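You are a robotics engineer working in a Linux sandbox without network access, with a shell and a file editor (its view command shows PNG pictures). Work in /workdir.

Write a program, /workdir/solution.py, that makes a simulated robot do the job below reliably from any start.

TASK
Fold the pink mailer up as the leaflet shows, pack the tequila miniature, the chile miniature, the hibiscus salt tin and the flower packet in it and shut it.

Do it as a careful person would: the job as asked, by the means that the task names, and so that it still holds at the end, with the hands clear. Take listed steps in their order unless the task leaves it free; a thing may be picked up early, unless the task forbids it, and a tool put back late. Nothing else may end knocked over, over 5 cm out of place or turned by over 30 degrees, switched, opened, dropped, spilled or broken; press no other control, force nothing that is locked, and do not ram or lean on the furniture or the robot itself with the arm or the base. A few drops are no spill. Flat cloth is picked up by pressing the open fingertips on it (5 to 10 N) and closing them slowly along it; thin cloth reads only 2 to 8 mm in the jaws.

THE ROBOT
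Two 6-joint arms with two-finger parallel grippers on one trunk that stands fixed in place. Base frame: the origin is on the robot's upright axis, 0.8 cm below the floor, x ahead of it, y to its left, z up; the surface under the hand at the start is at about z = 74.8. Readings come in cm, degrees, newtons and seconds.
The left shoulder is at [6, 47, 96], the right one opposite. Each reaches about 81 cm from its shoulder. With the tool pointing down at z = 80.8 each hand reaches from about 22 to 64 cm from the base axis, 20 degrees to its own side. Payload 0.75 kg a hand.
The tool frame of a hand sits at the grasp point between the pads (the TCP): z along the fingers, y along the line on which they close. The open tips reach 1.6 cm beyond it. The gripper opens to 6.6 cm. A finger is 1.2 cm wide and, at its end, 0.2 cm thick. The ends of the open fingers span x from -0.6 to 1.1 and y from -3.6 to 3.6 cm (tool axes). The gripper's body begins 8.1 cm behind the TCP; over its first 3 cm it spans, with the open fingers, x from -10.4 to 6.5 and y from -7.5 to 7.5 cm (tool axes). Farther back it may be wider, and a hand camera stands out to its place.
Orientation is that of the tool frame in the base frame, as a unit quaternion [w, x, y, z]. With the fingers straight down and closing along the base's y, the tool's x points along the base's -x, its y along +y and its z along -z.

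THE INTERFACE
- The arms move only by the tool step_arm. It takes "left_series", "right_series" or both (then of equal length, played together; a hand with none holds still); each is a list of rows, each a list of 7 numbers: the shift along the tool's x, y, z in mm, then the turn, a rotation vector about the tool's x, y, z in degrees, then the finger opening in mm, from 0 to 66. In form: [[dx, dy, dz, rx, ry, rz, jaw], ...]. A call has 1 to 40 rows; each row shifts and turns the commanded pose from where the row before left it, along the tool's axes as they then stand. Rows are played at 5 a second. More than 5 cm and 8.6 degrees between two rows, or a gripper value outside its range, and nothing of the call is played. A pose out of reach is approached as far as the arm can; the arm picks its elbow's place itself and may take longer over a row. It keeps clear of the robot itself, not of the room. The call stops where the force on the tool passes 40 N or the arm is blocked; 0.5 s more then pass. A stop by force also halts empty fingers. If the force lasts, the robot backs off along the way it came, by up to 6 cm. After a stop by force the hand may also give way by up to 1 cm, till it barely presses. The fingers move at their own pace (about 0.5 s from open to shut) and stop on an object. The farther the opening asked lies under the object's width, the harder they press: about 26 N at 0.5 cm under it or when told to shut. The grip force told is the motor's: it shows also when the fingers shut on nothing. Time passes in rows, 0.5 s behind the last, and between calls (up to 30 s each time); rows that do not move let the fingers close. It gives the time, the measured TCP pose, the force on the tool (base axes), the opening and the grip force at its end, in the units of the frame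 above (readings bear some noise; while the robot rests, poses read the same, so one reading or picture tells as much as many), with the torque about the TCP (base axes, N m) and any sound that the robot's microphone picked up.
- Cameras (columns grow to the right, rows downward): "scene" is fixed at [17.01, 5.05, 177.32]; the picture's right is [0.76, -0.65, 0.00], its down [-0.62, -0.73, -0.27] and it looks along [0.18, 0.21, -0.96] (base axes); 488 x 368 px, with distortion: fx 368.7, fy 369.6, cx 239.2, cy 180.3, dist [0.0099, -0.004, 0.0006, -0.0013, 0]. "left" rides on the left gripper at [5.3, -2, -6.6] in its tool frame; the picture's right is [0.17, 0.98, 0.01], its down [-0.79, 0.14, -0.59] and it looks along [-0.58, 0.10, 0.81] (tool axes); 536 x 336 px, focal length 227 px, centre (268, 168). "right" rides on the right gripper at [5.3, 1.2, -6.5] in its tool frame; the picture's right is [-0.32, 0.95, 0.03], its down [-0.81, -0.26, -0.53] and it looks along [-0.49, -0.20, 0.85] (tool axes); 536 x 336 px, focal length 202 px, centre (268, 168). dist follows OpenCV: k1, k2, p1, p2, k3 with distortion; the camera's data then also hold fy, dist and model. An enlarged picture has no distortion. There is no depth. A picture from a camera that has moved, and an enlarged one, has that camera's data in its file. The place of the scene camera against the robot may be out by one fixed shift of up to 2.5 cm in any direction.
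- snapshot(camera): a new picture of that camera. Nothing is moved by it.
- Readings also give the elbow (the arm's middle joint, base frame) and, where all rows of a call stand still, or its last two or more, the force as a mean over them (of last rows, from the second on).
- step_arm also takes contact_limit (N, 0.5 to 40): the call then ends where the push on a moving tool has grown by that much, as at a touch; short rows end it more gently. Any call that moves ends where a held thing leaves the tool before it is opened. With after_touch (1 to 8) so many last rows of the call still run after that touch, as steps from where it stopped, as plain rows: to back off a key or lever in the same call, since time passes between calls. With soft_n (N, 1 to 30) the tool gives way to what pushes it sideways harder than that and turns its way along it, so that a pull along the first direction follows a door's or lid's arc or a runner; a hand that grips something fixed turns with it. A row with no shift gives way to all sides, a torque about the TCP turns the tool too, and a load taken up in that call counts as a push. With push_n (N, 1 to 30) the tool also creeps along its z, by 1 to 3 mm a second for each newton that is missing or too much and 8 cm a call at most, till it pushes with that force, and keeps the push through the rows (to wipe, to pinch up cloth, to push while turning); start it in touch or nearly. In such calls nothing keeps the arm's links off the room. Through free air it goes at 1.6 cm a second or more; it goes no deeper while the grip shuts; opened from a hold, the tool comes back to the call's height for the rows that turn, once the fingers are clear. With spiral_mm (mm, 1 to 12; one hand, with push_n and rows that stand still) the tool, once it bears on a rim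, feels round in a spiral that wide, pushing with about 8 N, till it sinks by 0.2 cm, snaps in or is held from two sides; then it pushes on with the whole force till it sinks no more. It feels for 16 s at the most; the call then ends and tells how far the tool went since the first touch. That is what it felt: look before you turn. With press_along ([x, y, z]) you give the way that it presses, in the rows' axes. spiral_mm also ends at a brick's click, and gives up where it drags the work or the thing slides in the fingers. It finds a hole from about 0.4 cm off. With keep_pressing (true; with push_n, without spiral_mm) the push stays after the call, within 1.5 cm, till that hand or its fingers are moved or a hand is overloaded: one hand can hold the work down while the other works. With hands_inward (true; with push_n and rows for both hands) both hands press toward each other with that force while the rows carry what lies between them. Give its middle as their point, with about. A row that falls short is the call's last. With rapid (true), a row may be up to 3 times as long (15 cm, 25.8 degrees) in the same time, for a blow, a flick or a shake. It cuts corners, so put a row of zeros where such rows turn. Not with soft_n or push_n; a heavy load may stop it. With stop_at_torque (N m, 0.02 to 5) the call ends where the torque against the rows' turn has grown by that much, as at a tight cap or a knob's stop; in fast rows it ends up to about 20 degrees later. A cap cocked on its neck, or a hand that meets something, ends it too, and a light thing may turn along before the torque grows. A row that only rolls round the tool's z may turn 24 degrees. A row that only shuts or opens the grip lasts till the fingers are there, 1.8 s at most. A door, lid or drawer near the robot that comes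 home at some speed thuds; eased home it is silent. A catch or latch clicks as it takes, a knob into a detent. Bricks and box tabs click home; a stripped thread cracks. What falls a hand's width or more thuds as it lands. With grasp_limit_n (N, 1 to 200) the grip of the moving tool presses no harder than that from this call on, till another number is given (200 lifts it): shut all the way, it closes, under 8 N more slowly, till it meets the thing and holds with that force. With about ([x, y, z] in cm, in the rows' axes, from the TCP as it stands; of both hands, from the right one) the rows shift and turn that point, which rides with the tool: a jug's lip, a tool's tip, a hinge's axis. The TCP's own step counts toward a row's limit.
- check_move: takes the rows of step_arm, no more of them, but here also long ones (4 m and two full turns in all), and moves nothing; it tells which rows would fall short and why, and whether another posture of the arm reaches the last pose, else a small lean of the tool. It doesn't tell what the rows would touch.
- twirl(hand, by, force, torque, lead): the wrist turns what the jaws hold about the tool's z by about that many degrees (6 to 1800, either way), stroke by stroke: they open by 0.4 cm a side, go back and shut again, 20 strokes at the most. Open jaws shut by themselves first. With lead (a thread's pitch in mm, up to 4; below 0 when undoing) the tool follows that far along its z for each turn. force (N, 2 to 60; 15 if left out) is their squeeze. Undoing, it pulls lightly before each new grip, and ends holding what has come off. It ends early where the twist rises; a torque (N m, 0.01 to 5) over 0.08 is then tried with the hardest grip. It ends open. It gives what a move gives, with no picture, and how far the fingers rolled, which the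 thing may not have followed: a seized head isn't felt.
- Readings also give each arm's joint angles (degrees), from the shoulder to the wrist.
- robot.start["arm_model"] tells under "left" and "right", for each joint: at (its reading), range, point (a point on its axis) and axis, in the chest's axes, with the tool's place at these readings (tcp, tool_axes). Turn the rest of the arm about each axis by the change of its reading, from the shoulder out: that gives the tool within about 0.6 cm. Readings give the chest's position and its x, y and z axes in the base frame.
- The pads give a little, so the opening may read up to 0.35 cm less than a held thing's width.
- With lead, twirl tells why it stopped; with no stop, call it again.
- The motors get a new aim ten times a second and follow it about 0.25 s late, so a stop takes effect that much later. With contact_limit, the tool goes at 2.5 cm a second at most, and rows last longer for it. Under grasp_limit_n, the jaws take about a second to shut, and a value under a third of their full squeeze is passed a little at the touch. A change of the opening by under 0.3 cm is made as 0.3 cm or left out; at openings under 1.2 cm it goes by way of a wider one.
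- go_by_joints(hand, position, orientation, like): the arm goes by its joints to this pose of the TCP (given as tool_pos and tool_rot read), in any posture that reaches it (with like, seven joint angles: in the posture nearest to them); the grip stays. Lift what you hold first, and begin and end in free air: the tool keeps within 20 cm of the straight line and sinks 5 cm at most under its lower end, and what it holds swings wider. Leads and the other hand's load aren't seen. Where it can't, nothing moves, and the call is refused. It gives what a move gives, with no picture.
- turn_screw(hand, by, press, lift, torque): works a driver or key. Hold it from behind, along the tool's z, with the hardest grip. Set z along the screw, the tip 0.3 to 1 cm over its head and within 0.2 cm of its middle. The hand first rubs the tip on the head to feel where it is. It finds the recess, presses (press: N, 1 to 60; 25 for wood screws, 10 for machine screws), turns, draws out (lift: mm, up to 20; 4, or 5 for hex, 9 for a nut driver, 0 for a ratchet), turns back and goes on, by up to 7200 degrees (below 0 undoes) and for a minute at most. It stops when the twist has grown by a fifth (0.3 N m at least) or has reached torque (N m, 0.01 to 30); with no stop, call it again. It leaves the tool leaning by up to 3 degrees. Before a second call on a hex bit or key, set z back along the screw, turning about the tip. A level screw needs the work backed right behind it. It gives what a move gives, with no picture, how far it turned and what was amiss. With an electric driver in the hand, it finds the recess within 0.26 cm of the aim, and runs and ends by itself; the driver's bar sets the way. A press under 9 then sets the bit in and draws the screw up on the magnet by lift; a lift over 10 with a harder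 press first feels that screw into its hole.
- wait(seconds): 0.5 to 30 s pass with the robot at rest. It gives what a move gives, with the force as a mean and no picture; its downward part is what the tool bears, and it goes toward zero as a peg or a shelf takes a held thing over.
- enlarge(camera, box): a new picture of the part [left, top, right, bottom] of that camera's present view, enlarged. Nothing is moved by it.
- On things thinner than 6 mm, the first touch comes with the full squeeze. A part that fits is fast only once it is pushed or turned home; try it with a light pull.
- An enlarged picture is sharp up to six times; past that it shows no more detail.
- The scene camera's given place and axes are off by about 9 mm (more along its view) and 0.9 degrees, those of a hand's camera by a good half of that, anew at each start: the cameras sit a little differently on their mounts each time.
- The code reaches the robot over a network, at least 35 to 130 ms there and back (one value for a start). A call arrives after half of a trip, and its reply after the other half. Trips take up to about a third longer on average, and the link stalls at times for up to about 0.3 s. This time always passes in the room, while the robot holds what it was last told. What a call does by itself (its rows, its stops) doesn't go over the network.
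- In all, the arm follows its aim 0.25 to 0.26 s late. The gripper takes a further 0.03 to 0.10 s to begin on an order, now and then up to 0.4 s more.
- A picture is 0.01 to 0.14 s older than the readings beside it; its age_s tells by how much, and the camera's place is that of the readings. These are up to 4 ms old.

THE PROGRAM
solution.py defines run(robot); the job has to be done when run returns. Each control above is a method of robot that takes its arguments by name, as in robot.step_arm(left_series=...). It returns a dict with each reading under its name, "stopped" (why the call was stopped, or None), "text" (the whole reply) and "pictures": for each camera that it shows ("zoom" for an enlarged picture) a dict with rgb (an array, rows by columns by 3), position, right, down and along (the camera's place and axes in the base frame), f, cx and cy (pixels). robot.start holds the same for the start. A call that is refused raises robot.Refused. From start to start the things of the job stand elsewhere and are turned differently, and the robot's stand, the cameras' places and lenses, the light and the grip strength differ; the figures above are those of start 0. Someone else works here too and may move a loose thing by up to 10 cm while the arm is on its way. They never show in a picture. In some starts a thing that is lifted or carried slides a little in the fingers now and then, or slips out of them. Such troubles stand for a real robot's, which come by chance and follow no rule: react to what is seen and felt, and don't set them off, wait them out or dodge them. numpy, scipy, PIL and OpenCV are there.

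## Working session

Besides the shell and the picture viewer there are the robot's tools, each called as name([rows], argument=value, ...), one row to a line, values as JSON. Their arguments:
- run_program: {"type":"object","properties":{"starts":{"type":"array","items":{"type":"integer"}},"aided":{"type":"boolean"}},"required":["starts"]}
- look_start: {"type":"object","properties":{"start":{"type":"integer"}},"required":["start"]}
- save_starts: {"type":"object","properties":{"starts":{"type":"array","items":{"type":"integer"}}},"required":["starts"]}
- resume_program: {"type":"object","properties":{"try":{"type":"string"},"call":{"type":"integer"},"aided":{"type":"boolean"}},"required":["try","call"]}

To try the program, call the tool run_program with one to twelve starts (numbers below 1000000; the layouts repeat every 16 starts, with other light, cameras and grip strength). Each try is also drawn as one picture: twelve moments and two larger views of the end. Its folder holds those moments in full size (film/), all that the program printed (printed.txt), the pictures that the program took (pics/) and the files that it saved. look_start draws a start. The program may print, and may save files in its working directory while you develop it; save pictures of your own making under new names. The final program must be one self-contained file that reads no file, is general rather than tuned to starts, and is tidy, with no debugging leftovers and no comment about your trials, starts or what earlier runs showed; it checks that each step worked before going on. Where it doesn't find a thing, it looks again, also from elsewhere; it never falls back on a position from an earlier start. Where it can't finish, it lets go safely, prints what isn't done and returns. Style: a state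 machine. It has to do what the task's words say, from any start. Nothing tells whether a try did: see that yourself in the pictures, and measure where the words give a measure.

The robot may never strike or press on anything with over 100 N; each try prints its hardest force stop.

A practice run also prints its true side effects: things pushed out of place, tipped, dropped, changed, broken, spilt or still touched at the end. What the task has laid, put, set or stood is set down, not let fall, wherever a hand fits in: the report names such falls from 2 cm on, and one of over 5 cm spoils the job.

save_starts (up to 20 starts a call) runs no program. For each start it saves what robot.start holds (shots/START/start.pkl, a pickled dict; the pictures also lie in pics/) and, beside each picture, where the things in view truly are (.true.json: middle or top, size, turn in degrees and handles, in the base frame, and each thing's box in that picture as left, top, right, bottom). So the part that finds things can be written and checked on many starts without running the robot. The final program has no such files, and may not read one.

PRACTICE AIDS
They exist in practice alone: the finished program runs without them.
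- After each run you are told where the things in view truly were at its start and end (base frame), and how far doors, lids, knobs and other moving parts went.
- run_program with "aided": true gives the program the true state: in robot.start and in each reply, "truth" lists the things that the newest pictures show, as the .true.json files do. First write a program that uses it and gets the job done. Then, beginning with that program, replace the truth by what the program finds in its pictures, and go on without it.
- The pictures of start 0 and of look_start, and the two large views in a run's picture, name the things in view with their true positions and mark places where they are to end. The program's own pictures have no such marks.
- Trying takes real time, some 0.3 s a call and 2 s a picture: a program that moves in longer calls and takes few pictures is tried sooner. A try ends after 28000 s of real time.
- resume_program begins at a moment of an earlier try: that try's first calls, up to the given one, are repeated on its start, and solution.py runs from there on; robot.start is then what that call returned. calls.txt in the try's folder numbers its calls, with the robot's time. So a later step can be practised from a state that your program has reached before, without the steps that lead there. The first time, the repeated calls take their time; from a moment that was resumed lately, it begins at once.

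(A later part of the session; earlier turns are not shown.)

```bash
cd /workdir && cat src/50_job.py
```

```text
# ---------------------------------------------------------------- the job

class Job(Porter):
    """The state machine: each state does one step, checks it and names the next."""

    def __init__(self, robot):
        super().__init__(robot)
        self.items, self.room, self.rng = things(), Room(), np.random.default_rng(0)
        self.tone = {}            # of the table, by camera
        self.locked = []          # creases that the tabs hold square
        self.worker = self.right  # the hand whose side is being folded
        self.on_its_way = None    # the item being packed, and how the box looked without it

    def choose_spots(self):
        """Where the mailer lies while its front and back walls are raised, while its sides are folded, and while it is packed."""
        end = self.room.right + 34 * sin(self.room.turn)
        self.wall_spot, self.side_spot, self.pack_spot = (
            flat_pose(x, y, self.table + CARD, yaw) for x, y, yaw in ((35, 8, -12), (35, np.clip(end + 35.5, 8.5, 12.5), -90), (36.5, 6, -90)))

    def blank_way(self):
        """Poses of the flat blank on its way to its spot, between the trunk and the leaflet."""
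        middle, end, way = pose(5.5 * Y), self.wall_spot, []
        for T in glide(self.box.place @ middle, end @ middle, yaw_between(self.box.place, end), 25)[1:]:
            T = T @ inv(middle)
            T = shifted(T, max(0, 10 - apply(T, RIM)[:, 0].min()) * X)
            way.append(max((shifted(T, -back * X) for back in np.arange(0, 6, 0.25)), key=lambda S: min(1, self.room.distances(apply(S, RIM)).min())))
        return way

    def busy_points(self):
        """Points of the table that the mailer or the hands will pass over."""
        A, B = self.wall_spot, self.side_spot
        flaps = RIM[abs(RIM[:, 1]) < 7]
        points = [apply(T, RIM[::2]) for T in self.blank_way()] + [apply(T, flaps) for T in glide(A, B, yaw_between(A, B))]
        points.append(apply(A, lattice((-3, 0, 3), (-15, -13, 31, 33), 0).reshape(-1, 3)))
        points.append(apply(B, lattice(np.r_[-33:-22:2, 23:34:2], (-5, -2.5, 0, 2), 0).reshape(-1, 3)))
        return np.vstack(points) - CARD * Z

    def haul(self, arm, way, lift=0, press=0):
        G = inv(self.box.place) @ arm.aim
        self.move(arm, *[shifted(T, lift * Z) @ G for T in way], step=1.2, turn=4, push=-press * Z)
        self.box = self.box.moved(way[-1])
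        self.look(slack=2)

    def raise_edge(self, arm, panel, edge, height, bend, *scoop):
        """Scoop a panel until its edge stays so high that a fingertip fits under it."""
        crease, length, azimuth, roll, angle, force, lift = scoop
        for elevation, jaw, more in ((82, 3, 0), (85, 3, 1), (80, 0, 1), (88, 3, 2), (82, 3, 3), (None, 0, 0)):
            if self.box.point(panel, *edge)[2] > height:
                return
            if elevation:
                self.scoop(arm, crease, length, (azimuth, elevation, roll), jaw, angle, force + more, lift)
                self.look(bend)
        raise Trouble('the %s does not come up' % panel)

    def expect(self, low, high, *names):
        for name in names:
            if not low <= self.box.angles[name] <= high:
                raise Trouble('the %s stands at %.0f degrees' % (name, self.box.angles[name]))

    # -------- getting ready

    def calibrate(self):
        """Find the blank and use it to calibrate both arms and all three cameras."""
        self.play({arm: arm.swing(REST[arm.hand]) for arm in self.arms})
        scene = self.picture('scene')
        blank, fits = search_blank(scene, camera_pose(scene), 74.6), []
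        for arm in self.arms:
            self.box, self.table = Mailer(blank), blank[2, 3] - CARD
            fits += self.study_blank(arm)
            blank, misses = calibrate_arms(self.arms, fits)
        note('cal', untwist(blank), misses.round(1))
        if np.median(misses) > 5:
            raise Trouble('the cameras disagree about the mailer')
        self.box, self.table, self.scene_fix = Mailer(blank), blank[2, 3] - CARD, pose()
        scene = self.scene_picture(apply(blank, 1.1 * RIM))
        self.tone['scene'] = table_tone([(scene, inv(camera_pose(scene)) @ search_blank(scene, camera_pose(scene), blank[2, 3], blank))])
        self.scene_fix = calibrate_camera(scene, self.figure(), self.tone['scene'], self.box)
        return 'explore'

    def explore(self):
        views = self.look_round()
        self.room = map_room(views, self.box)
        note('room', self.room.turn, self.room.near, self.room.right, self.room.left, self.room.low[2, 0], self.room.high[2, 0])
        self.choose_spots()
        self.locate(views)
        self.look()
        return 'clear'

    def clear(self):
        """Set aside the items that lie where the mailer will be folded, or that would be hard to take later."""
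        self.locate()
        busy = self.busy_points()
        for item in sorted(self.items, key=lambda item: -item.place[0, 3]):
            if item.distances(busy).min() < 1.1 or self.room_to_pack(item, item.place) < 0.5:
                self.set_aside(item, busy)
                return 'clear'
        return 'place'

    def leave_slot(self):
        """Rock the left fingertips out of the slot while the right hand holds the blank down beside it."""
        left, right = self.arms
        self.relax(left)
        T = left.aim
        if left.opening < 0.7 and not right.duty:
            holds = [(x, y, 0, azimuth - heading(self.box.place[:3, 0]), elevation, 0, 3)
                     for x in range(-5, 8) for y in (-4.5, -3, -1) for azimuth in (35, 55, 75) for elevation in (55, 42)]
            x, y, _, *attitude, jaw = max(holds, key=lambda key: 9 * min(4.6, self.ease(right, self.place_of(right, key)))
                                          - norm((self.place_of(right, key) - T)[:2, 3]))
            note('  hold', x, y, attitude, self.ease(right, self.place_of(right, (x, y, 0, *attitude, jaw))))
            self.hold(right, x, y, attitude, 22, jaw)
        away = np.sign((right.aim @ pose(-11 * Z) - T)[:3, 3] @ T[:3, 0])
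        for _ in range(3):
            self.grip(left, 0)
            self.move(left, *[shifted(T, up * Z) @ pose(R=rot(Y * away * lean)) for up, lean in ((0.3, 22), (0.6, 0), (1, 22), (1.6, 10))], turn=4)
            self.grip(left, 1.3)
            note('  out', left.opening, self.tip_of(left))
            if left.opening > 0.9:
                break
        else:
            raise Trouble('the fingertips stick in the slot')
        self.park(left)
        if right.duty:
            self.let_go(right)

    def place(self):
        """Slide the blank to its spot by the fingertips, spread in one of its slots."""
        left, right = self.arms
        end, way = self.wall_spot, self.blank_way()
        if right.duty:
            self.let_go(right)
        if close(self.box.place, end, 1.2, 4):
            return 'lift_lid'

        def reach(key):
            G = inv(self.box.place) @ self.place_of(left, key)
            q, count, ease = left.solve(shifted(self.box.place @ G, 2 * Z)), 0, 1
            for T in [] if q is None else way:
                q, miss = left.chain.ik(T @ G, q)
                gaps = self.gaps(left, q, 0)
                room = min(gaps['room'].min() / 5, gaps['own arm'].min() / 5, (q[2] - 25) / 40, (160 - abs(q[5])) / 30)
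                if miss > 0.05 or room < 0.1:
                    break
                count, ease = count + 1, min(ease, room)
            return count, ease

        self.park(right)
        x, y, _, *attitude, _ = key = max(((x, y, 0, 0, 90, roll, 0) for x in (9.2, -9.2) for y in (3.1, -3.1) for roll in (90, -90)), key=reach)
        note('slot', key, reach(key))
        way = way[:max(1, reach(key)[0])]
        self.go(left, (x, y, 2, *attitude, 0))
        start, drift = self.box.place, 0
        for aside in (0, 0, -0.1, 0.1, -0.2, 0.2, 0, -0.3, 0.3):
            self.look()
            if not close(self.box.place, start, 2.5, 8):
                self.park(left)
                return 'clear'
            at = (x + aside - drift, y)
            self.trace(left, (*at, 0.9, *attitude, 0), (*at, 0.4, *attitude, 0), step=0.4)
            self.settle(left)
            self.trace(left, *[(*at, z, *attitude, 0, 0, 0, -force) for z, force in ((0.2, 0), (-0.15, 2), (-0.15, 5))], step=0.3)
            self.grip(left, 1.3)
            note('  tap', left.opening, self.tip_of(left))
            if left.opening < 0.7:
                break
            drift += 0.6 * (self.tip_of(left)[0] - x - aside)
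            self.let_go(left, 1)
        else:
            raise Trouble('the fingertips miss the slot')
        for leg in np.array_split(way, math.ceil(len(way) / 8)) + [way[-1:]]:
            if left.opening < 0.7 and not close(self.box.place, way[-1], 0.5, 1.5):
                self.haul(left, leg, press=2)
                note('  hauled', left.opening, self.tip_of(left))
        self.leave_slot()
        self.look()
        return 'place'

    # -------- front and back walls

    def raise_tuck_flap(self):
        self.raise_edge(self.left, 'tuck flap', (0, 29.2), 1.2, {'lid': 7}, (-1, 11.98), 17.22, 270, 90, 35, 11, 0)

    def lift_lid(self):
        if not self.right.duty:
            self.hold(self.right, 2, -1, (85, 55, 0))
        self.look()
        self.raise_tuck_flap()
        self.let_go(self.right)
        return 'front_wall'

    @staticmethod
    def front_key(angle, force=0, press=0):
        return (*behind((0, -5.9), 90, 6.18, 4.8, angle, 69, 0.6), 90, np.interp(angle, (70, 135), (50, 32)), 0, 6,
                0, force * sin(angle), force * cos(angle) - press)

    def front_wall(self):
        """Bend the front wall well past upright and keep it there, which also holds the blank."""
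        left, right = self.arms
        self.go(right, (3, -14, 4, 90, 80, 90, 3))
        if not left.duty:
            self.hold(left, -2, -0.5, (285, 48, 0), 22, brace=5)
        self.look()
        self.raise_edge(right, 'front wall', (3, -12.08), 1.5, {'front wall': 20}, (3, -5.9), 6.18, 90, 90, 55, 16, 4)
        rest = self.box.angles['front wall']
        keys = np.array([self.front_key(a, min(4, (a - rest) / 6)) for a in span(max(rest, 19), 135, 10)])
        self.go(right, offset(keys[0], 0, -1.2, 1))
        self.trace(right, offset(keys[0], 0, -1.2, 0), *keys, self.front_key(136, 5, 9))
        self.look({'front wall': 135})
        self.expect(115, 180, 'front wall')
        self.let_go(left)
        self.trace(left, (-1, 4, 6, 285, 48, 0, 6))
        self.trace(right, self.front_key(136, 5, 9), self.front_key(148, 6, 9), step=0.3)
        right.stay()
        self.look({'front wall': 143, 'left front ear': -5, 'right front ear': -5})
        return 'back_wall'

    def back_wall(self):
        """Swing the lid over by its end, then bend the back wall well past upright."""
        left, right = self.arms

        def far(angle, radius=None):
            radius = radius or np.interp(angle, (0, 8, 20), (22.2, 21.8, 21))
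            return 0, 5.9 + radius * cos(angle), 0.1 + radius * sin(angle), 265, np.interp(angle, (0, 12, 90, 180), (50, 25, 25, 55)), 90, 0

        def near(angle, force=0):
            return (0, 5.9 + 8.6 * cos(angle), 8.6 * sin(angle), 265, np.interp(angle, (50, 90, 160), (20, 25, 55)), 90, 0,
                    0, -force * sin(angle), force * cos(angle))

        if self.box.angles['back wall'] < 28:
            self.raise_tuck_flap()
            self.go(left, (0, 30.8, 3, 265, 55, 90, 0))
            self.look()
            self.trace(left, far(0, 24.2), far(0))
            self.trace(left, *[far(a) for a in span(0, 115, 4)], *[far(a) for a in span(115, 40, 8)], step=2)
            self.look({'back wall': 39, 'lid': 13})
            self.expect(28, 180, 'back wall')
        rest = self.box.angles['back wall'] - 7
        self.go(left, near(rest))
        self.trace(left, *[near(a, min(2.5, (a - rest) / 20)) for a in span(rest, 120)])
        self.trace(left, *[near(a, 3) for a in span(120, 138)], near(139, 5), step=0.6)
        self.wait(20)
        self.trace(left, *[near(a) for a in span(139, 70)])
        self.look({'back wall': 82, 'lid': -3})
        self.expect(68, 110, 'back wall')
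        self.trace(right, *[self.front_key(a) for a in span(148, 65, 12)])
        right.duty = None
        self.look({'front wall': 86, 'left front ear': 0, 'right front ear': 0})
        self.park()
        return 'turn'

    def turn(self):
        """Take the mailer by its front wall to where both hands reach its sides."""
        left = self.left
        end = self.side_spot
        self.look()
        if close(self.box.place, end, 1.5, 5):
            return 'front_ear'
        _, y, z = self.box.point('front wall', 0, -9, -CARD / 2)
        self.pinch(left, self.place_of(left, (3, y, z, 90, self.box.angles['front wall'], -90, 0)), 3)
        self.look()
        for leg in np.array_split(glide(self.box.place, end, yaw_between(self.box.place, end)), 2):
            self.haul(left, leg, lift=0.1)
        self.unpinch(left)
        return 'turn'

    # -------- ears and side walls: first the right ones, then the left ones, while the other hand holds the mailer

    def names(self, *parts):
        return [self.worker.hand + ' ' + part for part in parts]

    def fold_ear(self, part, way, azimuths, elevation):
        """Bend an ear well past square, so that it stays inside."""
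        name, = self.names(part)
        wall = self.box.point(PANELS[name].parent, 0, 9 * way, -CARD / 2)[1]

        def key(angle, force=0):
            off = np.interp(angle, (0, 60), (0.7, 0.3))
            return (9.5 + 4 * cos(angle) + off * sin(angle), wall - way * (4 * sin(angle) - off * cos(angle)), 3,
                    np.interp(angle, (0, 70, 135), azimuths), elevation, 0, 0, -force * sin(angle), -way * force * cos(angle), 0)

        self.go(self.worker, offset(key(-18), 3, 0, 1))
        self.trace(self.worker, *[key(a, np.clip(a / 60, 0, 2)) for a in span(-18, 138, 12)])
        self.wait(15)
        self.trace(self.worker, key(138), key(110), offset(key(80), 3.5, 0, 0))
        self.look({name: 88})
        self.expect(60, 120, name)

    def steady(self):
        """Have the idle hand hold the mailer: the left one by the back wall, the right one by the finished side."""
        left, right = self.arms
        if self.worker is right and not left.duty:
            self.pinch(left, self.place_of(left, (7.5, 7, 4.2, 180, 32, 0, 0)), 6)
            self.trace(left, (7.5, 6.1, 4.2, 180, 32, 0, 0, 0, 0, -8))
            left.stay()
            self.look(held={'back wall': 90})
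        if self.worker is left and not right.duty:
            self.anchor(right, self.side_key(9.5, 3))
            if left.duty:
                self.unpinch(left)
                self.trace(left, (19, 5.9, 10, 180, 32, 0, 3))
            self.look()

    def front_ear(self):
        left = self.left
        if self.worker is left:
< truncated lines 307-330 >
..., elevation, jaw=np.interp(angle, (0, 30), (10.8, 10)) - x)

    def raise_side(self):
        """Raise the outer wall against the ears and lay the inner wall over them."""
        arm, key = self.worker, self.side_key
        outer, top, inner = self.names('outer wall', 'wall top', 'inner wall')

        def under(angle):
            radius = np.interp(angle, (0, 24), (11.2, 10.3))
            return key(9.87 + radius * cos(angle), arm.ground + 0.05 + radius * sin(angle), np.interp(angle, (0, 20), (55, 45)), 0)

        self.steady()
        if self.box.angles[outer] < 20:
            self.raise_edge(arm, inner, (arm.side * 22.7, 0), 1.45, {top: 8, inner: 8}, (16.1, 0), 6.6, 180, -90 * arm.side, 58, 11, 0)
            self.go(arm, key(24.4, 2, 78, 0), -1)
            self.trace(arm, key(24.2, arm.ground + 0.15, 78, 0), finger=-1, step=0.5)
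            self.settle(arm)
            self.trace(arm, key(24.2, arm.ground + 0.15, 78, 0), key(22.7, arm.ground + 0.1, 61, 0), *[under(a) for a in span(0, 52)], finger=-1)
            self.look({outer: 33, top: 25, inner: 25})
            self.expect(20, 90, outer)
            self.trace(arm, under(52), key(14, 7.8, 60, -35), finger=-1)
        else:
            self.go(arm, key(18, 7.8, 60, -35), -1)
        over_top = [key(x, z, 76, -85, 6.6, force) for x, z, force in ((8.6, 7.1, 0), (8.1, 6.4, 7), (8.1, 5.9, 13), (8.1, 5.9, 13))]
        self.trace(arm, key(14, 7.8, 60, -35), key(10, 7.4, 76, -75, 6.6), *over_top, finger=-1, step=0.6)
        note('  iron', self.tip_of(arm, -1), arm.force)
        self.trace(arm, key(8, 7.1, 76, -85, 6.6), key(6, 6.9, 76, jaw=6.6), self.roll_key(0), finger=-1)
        self.look({outer: 90}, {top: 72, inner: 18, **dict.fromkeys(self.names('front ear', 'back ear'), 90)})
        self.expect(75, 100, outer)
        return 'roll_side'

    def roll_side(self):
        """Squeeze the inner wall against the outer one and draw it down until both tabs click into their slots."""
        arm, key = self.worker, self.side_key
        top, inner = self.names('wall top', 'inner wall')
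        self.trace(arm, *[self.roll_key(a) for a in span(0, 72)], finger=-1)
        self.heard = ''
        for squeeze in (7, 5, 9, 4) * 2:
            self.trace(arm, *[self.roll_key(a) for a in span(72, 90)], finger=-1)
            self.grip(arm, 0)
            note('  wall', arm.opening, self.tip_of(arm))
            if arm.opening < 0.4 or self.tip_of(arm)[2] > 3.5:
                raise Trouble('the fingers have missed the ' + inner)
            if arm.opening > 1.3:
                self.trace(arm, key(9.6, 1.8), key(9.8, 1.8, 80), key(9.6, 1.8))
                note('  tilt', arm.opening, self.tip_of(arm))
            shut = arm.opening < 1.3
            if shut:
                self.grip(arm, 0, grasp_limit_n=squeeze)
                self.trace(arm, key(9.6, 1.3, force=6), key(9.6, 0.8, force=7 + squeeze), step=0.1)
                note('  drag', arm.opening, self.tip_of(arm))
            self.relax(arm)
            self.grip(arm, 2.6, grasp_limit_n=200)
            if self.heard.count('click') > 1:
                break
        if not shut:
            raise Trouble('the %s does not go down' % inner)
        self.trace(arm, key(9.5, 2, jaw=3), key(9.5, 8, jaw=3))
        self.look({outer: 90}, {top: 86, inner: 93, 'front wall': 89, 'back wall': 90})
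        self.expect(78, 102, outer)
        self.trace(arm, key(9.3, 8), key(9.3, 6.6))
        self.settle(arm)
        self.trace(arm, key(9.3, 6.3, force=3), key(9.3, 6.1, force=8), key(9.3, 6.1, force=8), key(9.3, 6.1, force=15))
        self.let_go(arm, 3)
        note('  clicks', self.heard.count('click'))
        if self.heard.count('click') < 2:
            self.look({outer: 90, inner: 93})
            if abs(self.box.point(inner, arm.side * 22.7, 0)[0] * arm.side - 9.5) > 1:
                raise Trouble('the tabs of the %s are not home' % inner)
        self.locked += [name for name in OPEN_BOX if not name.startswith(self.other(arm).hand)]
        self.box = self.box.bent({name: OPEN_BOX[name] for name in self.locked})
        self.worker = self.left
        return 'front_ear' if arm is self.right else 'shift_box'

    def shift_box(self):
        self.steady()
        self.park(self.left)
        self.right.duty = None
        self.haul(self.right, [self.pack_spot], lift=0.1)
        self.unpinch(self.right)
        self.park()
        self.look()
        return 'pack'

    # -------- packing

    def claim_fallen(self):
        """An item that was lost on its way is in the box if the inside of that has changed since it was picked up."""
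        if self.on_its_way:
            self.park()
            (item, before), self.on_its_way = self.on_its_way, None
            changed = INSIDE[norm(self.contents() - before, axis=1) > 0.15]
            note('changed', len(changed))
            if len(changed) > 40:
                item.place, item.loose, item.stack = self.box.place @ pose(changed.mean(0)), False, np.sign(changed[:, 0].mean())

    def pack(self):
        """Each hand stacks the items of its side in its half of the box."""
        self.claim_fallen()
        self.locate()
        item = next((item for item in self.items if item.stack is None), None)
        if item is None:
            self.park()
            self.look()
            return 'wings'
        arm = self.arm_for(item)
        self.park(self.other(arm))
        room, G = self.best_grasp(arm, item, item.place, PACKING_LEANS)
        note('pack', item.name, untwist(item.place)[[0, 1, 5]], room)
        if room < 0.3:
            self.set_aside(item, apply(self.box.place, lattice(np.arange(-16, 17, 2), np.arange(-16, 17, 2), -CARD).reshape(-1, 3)))
            return 'pack'
        level = sum(other.HEIGHT for other in self.items if other.stack == arm.side)
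        yaw = 90 - heading(G[:3, 0])
        G = self.take_up(arm, item, G)

        def at(x, y, z):
            return self.box.place @ flat_pose(arm.side * x, y, z, yaw)

        rows = self.ferry(arm, item, G, at(17.5, -3, -CARD), [at(16, -3, 5), at(13, -3, 7.2), at(4, -2, 7.2), at(3.1, -0.8, 6.6), at(3.1, 0.1, level + 0.8)])
        self.on_its_way = item, self.contents()
        self.set_down(arm, item, G, rows, at(3.1, 0.1, level), arm.opening + 0.7)
        item.stack, self.on_its_way = arm.side, None
        self.move(arm, shifted(arm.aim, self.box.place[:3, :3] @ (0, -2, 9 - level)))
        self.look()
        return 'pack'

    # -------- the lid

    def wings(self):
        """Twist both wings square and lower the lid until they are inside the walls."""
        def grip(arm, lid, wing):
            name = arm.hand + ' lid wing'
            return self.on_panel(arm, name, {'lid': lid, name: wing}, (12.3, 19.2, -0.15), (-sin(12), -cos(12), 0), (cos(12), -sin(12), 0))

        def check_grips():
            note('  wings', [arm.opening for arm in self.arms])
            if min(arm.opening for arm in self.arms) < 0.08:
                raise Trouble('a wing is not between the fingers')

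        lid, names = self.box.angles['lid'], [hand + ' lid wing' for hand in HANDS]
        rest = {arm: self.box.angles[name] for arm, name in zip(self.arms, names)}
        if lid > 35 and min(rest.values()) > 80:
            return 'tuck'
        for arm in self.arms:
            self.travel(arm, grip(arm, lid, rest[arm]) @ pose(-5 * Z), 4)
        self.play({arm: arm.line([grip(arm, lid, rest[arm])]) for arm in self.arms})
        self.play({arm: [(arm.goal, 0, FREE)] * 2 for arm in self.arms})
        check_grips()
        self.look()
        marks = {arm: [*np.linspace((lid, rest[arm]), (10, 94), 17), *np.linspace((14, 94), (46, 94), 9), (48, 90)] for arm in self.arms}
        self.play({arm: arm.line([grip(arm, *mark) for mark in marks[arm]], 0, 3, 8, push=-1.5 * Z) for arm in self.arms})
        check_grips()
        self.look(held={'lid': 48, **dict.fromkeys(names, 90)})
        return 'tuck'

    def leave_wing(self, arm):
        if arm.jaw == 0 and arm.opening > 0.08:
            self.unpinch(arm, 1.3, 3.5)
            self.move(arm, shifted(arm.aim, self.box.place[:3, :3] @ (8 * arm.side, 0, 3)))

    def hold_hinge(self):
        """The right hand holds the box down by the lid's hinge."""
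        def key(z, force=0):
            return 3.5, 5, z, 180, 50, 0, 0, -0.1 * force, -0.2 * force, -force

        if not self.right.duty:
            self.go(self.right, key(9))
            self.trace(self.right, key(7.2))
            self.settle(self.right)
            self.trace(self.right, key(6.6, 3), key(6.5, 7), key(6.5, 13))
            self.right.stay()
            self.look()

    def tuck(self):
        """Crease the tuck flap."""
        left, right = self.arms

        def grip(lid, flap):
            return self.on_panel(left, 'tuck flap', {'lid': lid, 'tuck flap': flap}, (6.6, 26.6, -0.15), -X, Y)

        self.leave_wing(left)
        self.look()
        lid = self.box.angles['lid']
        self.pinch(left, grip(lid, self.box.angles['tuck flap']), 4)
        self.leave_wing(right)
        self.move(left, *[grip(a, 0) for a in span(lid, 66)], step=1.5)
        self.look(held={'lid': 63, 'tuck flap': 4})
        self.hold_hinge()
        self.move(left, *[grip(np.interp(a, (0, 40, 100), (66, 56, 52)), a) for a in span(0, 100)], step=1.5)
        self.wait(10)
        self.grip(left, 1)
        self.move(left, grip(52, 92), grip(52, 75), grip(52, 75) @ pose(-5 * Z))
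        self.look({'lid': 54, 'tuck flap': 55})
        self.expect(35, 120, 'tuck flap')
        return 'lead_in'

    def lid_key(self, lid, force, elevation=72, jaw=5.6, out=0):
        """The rear fingertip on the lid."""
        return (*self.box.bent({'lid': lid}).point('lid', 0, 20.4, -0.5 - out), 100, elevation, -90, jaw, 0, 0, -force)

    def lead_in(self):
        """Pinch the tuck flap to the lid, lead it in behind the front wall and keep the lid from springing up."""
        def key(lid, angle, out, force, jaw, press):
            point = self.box.bent({'lid': lid, 'tuck flap': angle}).point('tuck flap', 0, 27, -0.5 - out)
            return (*point, 100, 55, -90, jaw, 0, -force * cos(lid + angle), -force * sin(lid + angle) - press)

        self.hold_hinge()
        rest = self.box.angles['lid'], self.box.angles['tuck flap']
        marks = [(*rest, 0, 1, 6.4, 0), (55, 113, 0, 5, 6.4, 0), (55, 113, 0, 4, 3.7, 0), (62, 113, 0, 3, 3.7, 4), (69, 108, 0, 2, 3.7, 4)]
        self.go(self.left, key(*rest, 2, 0, 6.4, 0), 1)
        for a, b in zip(marks, marks[1:]):
            self.trace(self.left, *[key(*mark) for mark in np.linspace(a, b, 6)], finger=1, step=0.5)
        self.trace(self.left, self.lid_key(73, 4, 55, 3.7), self.lid_key(76, 4), finger=-1)
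        self.look({'tuck flap': 101}, {'lid': 74})
        if not self.tucked_in():
            raise Trouble('the tuck flap is not behind the front wall')
        self.left.stay()
        return 'shut'

    def tucked_in(self):
        """Whether the flap reaches below the front wall's top, bent further than it stays by itself."""
        return self.box.point('tuck flap', 0, 29.2)[2] < 6 and self.box.angles['tuck flap'] > 82

    def shut(self):
        """Press the lid home, and look at it from the side."""
        left, right = self.arms
        if not self.tucked_in():
            return 'wings'
        self.hold_hinge()
        lid = min(85, self.box.angles['lid'])
        if not left.duty:
            self.go(left, self.lid_key(lid, 0, out=2), -1)
        self.trace(left, *[self.lid_key(a, 4) for a in span(lid + 2, 90, 3)], self.lid_key(90, 8), self.lid_key(91, 15), finger=-1)
        self.wait(10)
        note('  pressed', self.tip_of(left, -1))
        self.let_go(right)
        self.let_go(left, 4)
        self.box = self.box.bent({'lid': 90, 'tuck flap': 90})
        self.park(right)
        self.go(left, (16, -3, 10, 180, 32, 15, 6.6))
        self.look({'lid': 90})
        self.park(left)
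        self.expect(83, 105, 'lid')
        return 'done'

    # -------- running and recovering

    RETRY_FROM = {'roll_side': 'raise_side', 'tuck': 'wings', 'lead_in': 'shut'}
    BENDS = {'lift_lid': 'lid$', 'front_wall': 'front wall', 'back_wall': 'front wall|back wall|lid$', 'turn': 'front wall',
             'front_ear': 'front', 'back_ear': 'back', 'raise_side': 'outer|top|inner', 'roll_side': 'outer|top|inner',
             'wings': 'lid', 'tuck': 'lid$|tuck', 'lead_in': 'lid$|tuck', 'shut': 'lid$|tuck'}

    def withdraw(self, arm):
        """Let go of whatever the hand has and take it out of the way."""
        self.relax(arm)
        if arm is self.load:
            self.unload(arm)
        if arm is self.left and arm.jaw > arm.opening + 0.4 and arm.opening < 0.7:
            return self.leave_slot()
        self.grip(arm, 0 if arm.opening < 0.08 else min(6.6, arm.opening + 1.2), grasp_limit_n=200)
        for back in (5, 2.5):
            q, miss = arm.chain.ik(arm.aim @ pose(-back * Z), arm.goal)
            if miss < 0.3:
                self.play({arm: arm.swing(q)})
                break

    def recover(self, state, for_good):
        """Get the hands clear, but for one that steadies the mailer, and look at it afresh."""
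        for arm in sorted(self.arms, key=lambda arm: not arm.duty):
            if arm.duty and not for_good:
                self.play({arm: [arm.duty] * 2})
            elif not arm.parked:
                self.withdraw(arm)
        if 'scene' in self.tone:
            creases = [name for name in PANELS if re.search(self.BENDS.get(state, '^$'), name)]
            with contextlib.suppress(Trouble):
                self.look({name: self.box.angles[name] for name in creases}, slack=2)
            self.park(*[arm for arm in self.arms if not arm.duty])
            self.look({name: self.box.angles[name] for name in creases}, slack=2)

    def work(self, state='calibrate'):
        troubles = []
        for _ in range(90):
            try:
                state = getattr(self, state)()
                keep(self, state)
            except (Trouble, self.robot.Refused) as trouble:
                print('%s: %s' % (state, trouble))
                note('TROUBLE', state, trouble)
                troubles.append(state)
                if troubles.count(state) > (9 if state in ('clear', 'pack') else 3):
                    break
                self.try_to_recover(state, False)
                state = self.RETRY_FROM.get(state, state)
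            if state == 'done':
                return
        self.try_to_recover(state, True)
        print('Not done: the step "%s" and those after it.' % state)

    def try_to_recover(self, state, for_good):
        for _ in range(3):
            try:
                return self.recover(state, for_good)
            except (Trouble, self.robot.Refused) as trouble:
                print('recovering: %s' % trouble)
                note('TROUBLE recovering', trouble)


def run(robot):
    Job(robot).work()
```

```bash
cd /workdir && sed -n 300,335p src/50_job.py && cat src/10_geometry.py src/20_arms.py
```

```text
                self.unpinch(left)
                self.trace(left, (19, 5.9, 10, 180, 32, 0, 3))
            self.look()

    def front_ear(self):
        left = self.left
        if self.worker is left:
            self.steady()
        elif not left.duty:
            self.anchor(left, (4, -5.9, 2.5, 180, 70, 180, 0))
            self.look(held={'front wall': 90})
        self.fold_ear('front ear', -1, (185, 172, 168), 50)
        if left.duty:
            self.unpinch(left)
            self.look(held={'front wall': 88})
        return 'back_ear'

    def back_ear(self):
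        self.steady()
        self.fold_ear('back ear', 1, (178, 170, 158), 35)
        return 'raise_side'

    @staticmethod
    def side_key(x, z, elevation=90, roll=-90, jaw=0, force=0):
        return x, -1.5, z, 180, elevation, roll, jaw, 0, 0, -force

    def roll_key(self, angle):
        """One fingertip on the inner wall, which points so far below level, and the other beside the outer wall."""
        radius, elevation = np.interp(angle, (15, 60, 72, 90), (5, 5.3, 5.2, 4.6)), np.interp(angle, (0, 35), (76, 90))
        x = 9.2 - radius * cos(angle) - 0.3 * sin(angle)
        return self.side_key(x, 6 - radius * sin(angle) + 0.2 * cos(angle), elevation, jaw=np.interp(angle, (0, 30), (10.8, 10)) - x)

    def raise_side(self):
        """Raise the outer wall against the ears and lay the inner wall over them."""
        arm, key = self.worker, self.side_key
        outer, top, inner = self.names('outer wall', 'wall top', 'inner wall')
import contextlib
import heapq
import itertools
import math
import re

import cv2
import numpy as np
from scipy.optimize import least_squares, linear_sum_assignment
from scipy.spatial.transform import Rotation

# ---------------------------------------------------------------- geometry (cm, degrees)

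HANDS = ('left', 'right')
X, Y, Z = np.eye(3)
DOWN = np.diag([-1.0, 1.0, -1.0])
inv = np.linalg.inv
norm = np.linalg.norm


class Trouble(Exception):
    """A step could not be carried out."""


def vec(*v):
    return np.array(v, float)


def unit(v):
    return np.asarray(v, float) / norm(v)


def sin(deg):
    return np.sin(np.radians(deg))


def cos(deg):
    return np.cos(np.radians(deg))


def heading(v):
    return math.degrees(math.atan2(v[1], v[0]))


def wrap(deg, period=360):
    return (deg + period / 2) % period - period / 2


def ramp(x, a, b):
    """From 0 at a to 1 at b."""
    return np.clip((x - a) / (b - a), 0, 1)


def span(a, b, step=6):
    return np.linspace(a, b, math.ceil(abs(b - a) / step) + 1)


def rot(turn):
    """Rotation matrix of a rotation vector."""
    return cv2.Rodrigues(np.radians(np.asarray(turn, float)))[0]


def turn_of(R):
    return np.degrees(Rotation.from_matrix(R).as_rotvec())


def pose(p=(0, 0, 0), R=np.eye(3)):
    T = np.eye(4)
    T[:3, :3], T[:3, 3] = R, p
    return T


def flat_pose(x, y, z, yaw):
    return pose((x, y, z), rot(Z * yaw))


def twist(x):
    return pose(x[:3], rot(x[3:6]))


def untwist(T):
    return np.r_[T[:3, 3], turn_of(T[:3, :3])]


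def apply(T, points):
    return np.asarray(points, float) @ T[:3, :3].T + T[:3, 3]


def shifted(T, by):
    return pose(T[:3, 3] + by, T[:3, :3])


def between(A, B, step, turn):
    """Poses after A up to B, at most step cm and turn degrees apart."""
    d, w = B[:3, 3] - A[:3, 3], turn_of(A[:3, :3].T @ B[:3, :3])
    n = max(1, math.ceil(norm(d) / step), math.ceil(norm(w) / turn))
    return [pose(A[:3, 3] + d * t, A[:3, :3] @ rot(w * t)) for t in np.arange(1, n + 1) / n]


def yaw_between(A, B):
    return wrap(heading(B[:3, 0]) - heading(A[:3, 0]))


def glide(A, B, turn, count=16):
    """Level poses from A to B's position that turn by so much on the way."""
    return [pose(A[:3, 3] + (B - A)[:3, 3] * t, rot(Z * turn * t) @ A[:3, :3]) for t in np.linspace(0, 1, count)]


def close(A, B, distance, turn=180):
    return norm((A - B)[:2, 3]) < distance and abs(yaw_between(A, B)) <= turn


def pointing(azimuth, elevation, roll):
    """A tool that points along azimuth and down by elevation; with no roll its jaws are level."""
    return rot(Z * azimuth) @ rot(Y * (elevation - 90)) @ DOWN @ rot(Z * roll)


def lattice(xs, ys, z):
    return np.stack([*np.meshgrid(xs, ys, indexing='ij'), np.full((len(xs), len(ys)), z)], -1)


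def orthonormal(M):
    u, _, v = np.linalg.svd(M)
    return u @ v


class Chain:
    """Kinematics of one arm, from its six joints to the point between the fingertips."""

    USED = [0, 1, 3, 4, 5, 6]
    TIP = pose((0.25, 0, 1.6))

    def __init__(self, model, chest):
        self.at = np.array(model['at'])[self.USED]
        self.low, self.high = (np.array(model['range'])[self.USED] + [3, -3]).T
        self.low[2] = 22    # the elbow is never quite stretched
        self.points = np.array(model['point'])[self.USED] + chest
        self.axes = np.array([unit(a) for a in np.array(model['axis'])[self.USED]])
        self.end = pose(model['tcp'] + chest, orthonormal(np.array(model['tool_axes']).T)) @ self.TIP

    def links(self, q):
        R, p, axes, points = np.eye(3), np.zeros(3), [], []
        for axis, point, angle in zip(self.axes, self.points, q - self.at):
            axes.append(R @ axis)
            points.append(R @ point + p)
            R = R @ rot(axis * angle)
            p = points[-1] - R @ point
        return pose(p, R) @ self.end, np.array(axes), np.array(points)

    def fk(self, q):
        return self.links(q)[0]

    def ik(self, T, q):
        """Joint angles near q that reach T, and what they miss it by."""
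        for _ in range(30):
            F, axes, points = self.links(q)
            miss = np.r_[T[:3, 3] - F[:3, 3], 20 * cv2.Rodrigues(T[:3, :3] @ F[:3, :3].T)[0][:, 0]]
            if norm(miss) < 0.005:
                break
            J = np.vstack([np.cross(axes, F[:3, 3] - points).T, 20 * axes.T])
            step = np.degrees(J.T @ np.linalg.solve(J @ J.T + 0.2 * np.eye(6), miss))
            q = np.clip(q + step * min(1, 25 / abs(step).max()), self.low, self.high)
        return q, norm(miss)


# ---------------------------------------------------------------- the arms

FREE = np.zeros(3)
STIFFNESS = vec(65, 350, 300, 50, 70, 15)    # N m per radian
REST = {'left': vec(8, -15, 105, 0, 88, 0), 'right': vec(52, -15, 100, 0, 88, 0)}

# Balls (x, y, z, radius) that fill a finger and the rest of a hand, from the point between the fingertips.
FINGER = np.array([(side * x, y, z, r) for side in (-1, 1) for x, y, z, r in (
    (0.3, 0.2, -0.3, 0.3), (0.5, 0.4, -1.2, 0.5), (0.75, 0.7, -2.5, 0.7), (1.1, 1.1, -4.1, 0.9), (1.5, 1.4, -6, 1.1), (1.8, 1.3, -8, 1.3))])
PALM = np.array([(x, y, -11.2, 1.7) for x in (-1.9, 1.6) for y in (-6, -3, 0, 3, 6)]
                + [(-5, 0, -14, 2), (-8.4, 0, -13, 2.7), (-10.2, 0, -14.8, 2.6), (0, 0, -15, 3.6), (0, 0, -18.5, 3.2)])
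LENS = np.array([(0, 0, -0.5, 1.4), (-0.5, 0, -3, 1.8)])
LIMBS = 12                                                  # balls along the forearm and the upper arm
STEM = vec(11, 10.4, 8.4, 7, 6, 5.5, 5.5, 5.5, 5.5, 5.5)    # radii of balls from the arm's foot to its elbow


class Arm:
    """One arm: its calibration, what it was last told and where it is."""

    def __init__(self, hand, start):
        self.hand = hand
        self.side = -1 if hand == 'left' else 1
        self.chain = Chain(start['arm_model'][hand], np.array(start['chest position']))
        self.shoulder = self.chain.points[1]
        self.offset = np.zeros(6)                             # true joint angles less read ones
        self.mount_error = np.zeros(6)
        self.play = vec(0.25, 0.62, 0.42, 0.22, 0.15, 0.3)    # how far friction holds a joint back
        self.bias = vec(0, -0.3, 0.05, 0.1, -0.1, -0.05)      # how far it sags
        self.lead = np.zeros(6)                               # share of the play taken up, -1 to 1
        self.push = FREE
        self.jaw = 6.6
        self.duty = None                                      # the row by which it holds the mailer
        self.ground = 0                                       # how far above its known height it last felt the table
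        self.read(start)
        self.mount = inv(self.chain.fk(self.q)) @ camera_pose(start['pictures'][hand])
        self.resync()

    def read(self, reply):
        w, x, y, z = reply[self.hand + '_tool_rot']
        self.reading = pose(reply[self.hand + '_tool_pos'], Rotation.from_quat([x, y, z, w]).as_matrix())
        self.q = self.chain.ik(self.reading @ Chain.TIP, np.array(reply[self.hand + '_joint angles'])[Chain.USED])[0]
        self.opening = reply[self.hand + '_opening']
        self.force = np.array(reply[self.hand + '_contact_force'])

    def resync(self):
        self.told, self.goal = self.reading, self.q + self.offset
        self.lead, self.push = np.zeros(6), FREE

    @property
    def tip(self):
        return self.chain.fk(self.q + self.offset)

    @property
    def aim(self):
        return self.chain.fk(self.goal)

    @property
    def parked(self):
        return abs(self.goal - REST[self.hand])[:5].max() < 2

    def stay(self):
        self.duty = self.goal, self.jaw, self.push

    def camera(self, picture, q=None):
        q = self.q if q is None else q
        return self.chain.fk(q + self.offset) @ inv(self.chain.fk(q)) @ camera_pose(picture) @ twist(self.mount_error)

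    def balls(self, q, jaw):
        """Centres and radii of balls that fill the fingers, the hand and the arm."""
        F, _, joints = self.chain.links(q)
        finger = FINGER + [0, jaw / 2, 0, 0]
        hand = np.vstack([finger, finger * [1, -1, 1, 1], PALM, LENS + [*self.mount[:3, 3], 0]])
        limbs = np.vstack([np.linspace(joints[4], joints[2], 8), np.linspace(joints[2], joints[1], 7)[1:5]])
        return np.vstack([apply(F, hand[:, :3]), limbs]), np.r_[hand[:, 3], np.full(len(limbs), 3.4)]

    def stem(self, q):
        return np.vstack([self.shoulder - 12 * Z, self.shoulder - 7 * Z, np.linspace(self.shoulder, self.chain.links(q)[2][2], 8)])

    def strain(self, q):
        """How far beyond q the joints must be told to go for the tip to push with self.push."""
        F, axes, points = self.chain.links(q)
        return np.degrees(np.cross(axes, F[:3, 3] - points) @ self.push / 100 / STIFFNESS)

    def solve(self, T):
        """Joint angles for T with the elbow up and the wrist bent its usual way, or None."""
        q = vec(self.side * heading(T[:3, 3] - 21 * T[:3, 2] - self.shoulder), 20, 90, 0, 60, 0)
        for forearm in (0, 100, -100):
            q[3], q[5] = forearm, 0
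            roll = np.clip(self.side * heading(self.chain.fk(q)[:3, :3].T @ T[:3, 0]), -160, 160)
            for q[5] in (roll, -roll):
                solution, miss = self.chain.ik(T, q)
                if miss < 0.05 and solution[4] > 0:
                    return solution
        return None

    def reach(self, T, near=None):
        """Joint angles for T; where the arm is too short for it, the hand leans toward the shoulder."""
        across = unit(np.cross(T[:3, 3] - self.shoulder, Z))
        for lean in np.arange(0, 13, 1.5):
            S = pose(T[:3, 3], rot(across * lean) @ T[:3, :3])
            q, miss = (self.solve(S), 0) if near is None else self.chain.ik(S, near)
            if q is not None and miss < 0.2:
                return q
        raise Trouble('the %s hand cannot reach %s' % (self.hand, np.round(T[:3, 3], 1)))

    def line(self, poses, jaw=None, step=1.0, turn=6.0, after=None, push=FREE):
        """Rows (joint angles, opening, push) that take the tip straight from pose to pose."""
        q, opening = after[-1][:2] if after else (self.goal, self.jaw)
        rows, at = list(after or []), self.chain.fk(q)
        for T in poses:
            for S in between(at, T, step, turn):
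                q = self.reach(S, q)
                rows.append((q, opening if jaw is None else jaw, push))
            at = T
        return rows

    def swing(self, q, jaw=None, after=None):
        """Rows that take the joints evenly to q."""
        q0, opening = after[-1][:2] if after else (self.goal, self.jaw)
        marks = [self.chain.fk(q0 + (q - q0) * t) for t in np.linspace(0, 1, 9)]
        steps = np.array([untwist(inv(a) @ b) for a, b in zip(marks, marks[1:])])
        n = max(1, math.ceil(8 * max(norm(steps[:, :3], axis=1).max() / 3, norm(steps[:, 3:], axis=1).max() / 7.5)))
        return list(after or []) + [(q0 + (q - q0) * t, opening if jaw is None else jaw, FREE) for t in np.arange(1, n + 1) / n]

    def targets(self, rows):
        """The poses to ask for so that friction and sag leave the joints on the rows."""
        out = []
        for q, jaw, push in rows:
            self.lead = np.clip(self.lead + 5 * (q - self.goal) / self.play, np.minimum(-1, self.lead), np.maximum(1, self.lead))
            self.goal, self.jaw, self.push = q, jaw, push
            out.append((self.chain.fk(q - self.offset + self.bias + self.lead * self.play + self.strain(q)) @ inv(Chain.TIP), jaw))
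        return out


def row(step, jaw):
    return [float(v) for v in (*step[:3] * 10, *step[3:], min(66, max(0, jaw * 10)))]


class Body:
    """Both arms and the link to the robot."""

    def __init__(self, robot):
        self.robot = robot
        self.left, self.right = self.arms = [Arm(hand, robot.start) for hand in HANDS]
        self.heard, self.load = '', None

    def take(self, reply):
        for arm in self.arms:
            arm.read(reply)
        self.heard += reply['text']

    def play(self, plan, **options):
        """Play {arm: rows} together."""
        count = max(len(rows) for rows in plan.values())
        targets = {arm: arm.targets(plan[arm] + plan[arm][-1:] * (count - len(plan[arm]))) if arm in plan else [(arm.told, arm.jaw)] * count
                   for arm in self.arms}
        moving, done = list(plan), 0
        while done < count:
            series, ends = {arm: [] for arm in moving}, []
            for i in range(done, count):
                parts = max(len(between(arm.told, targets[arm][i][0], 4.8, 8.4)) for arm in moving)
                if len(ends) + parts > 40:
                    break
                ends += [i] * (parts - 1) + [i + 1]
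                for arm in moving:
                    T, jaw = targets[arm][i]
                    for left in range(parts, 0, -1):
                        step = untwist(inv(arm.told) @ T) / left
                        arm.told = arm.told @ twist(step)
                        series[arm].append(row(step, jaw))
            reply = self.robot.step_arm(**{arm.hand + '_series': rows for arm, rows in series.items()}, **options)
            self.take(reply)
            stop, done = reply['stopped'], ends[-1]
            if stop and 'left the tool' in stop and not self.dropped():
                moving, done = self.arms, max(0, ends[int(re.search(r'row (\d+)', reply['text'])[1]) - 1] - 1)
                for arm in self.arms:
                    arm.told = arm.reading
            elif stop or 'out of reach' in reply['text']:
                for arm in self.arms:
                    arm.resync()
                raise Trouble(stop or 'a pose is out of reach')

    def dropped(self):
        """Whether a hand that was carrying an item has lost it."""
        if self.load:
            self.wait(1.5)
        return self.load and self.load.opening < 3.2

    def move(self, arm, *poses, jaw=None, step=1.0, turn=6.0, push=FREE, **options):
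        self.play({arm: arm.line(poses, jaw, step, turn, push=push)}, **options)

    def grip(self, arm, jaw, **options):
        self.play({arm: [(arm.goal, jaw, arm.push)] * 2}, **options)

    def relax(self, arm):
        """Stop pushing: tell the arm to stay where it is."""
        arm.goal, arm.lead, arm.duty = arm.q + arm.offset, np.zeros(6), None
        self.play({arm: [(arm.goal, arm.jaw, FREE)] * 2})

    def settle(self, arm):
        """In free air: make good what friction has kept the joints from doing."""
        for _ in range(3):
            if norm(arm.tip[:3, 3] - arm.aim[:3, 3]) < 0.15:
                break
            miss = (arm.goal - arm.offset - arm.q) / arm.play
            onward = np.clip(arm.lead + 0.8 * miss, -1.8, 1.8)
            arm.lead = np.where(miss * arm.lead > 0, onward, np.clip(arm.lead + 5 * miss, -1, 1))
            self.play({arm: [(arm.goal, arm.jaw, FREE)]})

    def wait(self, seconds):
        self.take(self.robot.wait(seconds=seconds))

    def picture(self, camera):
        return self.robot.snapshot(camera=camera)['pictures'][camera]
```

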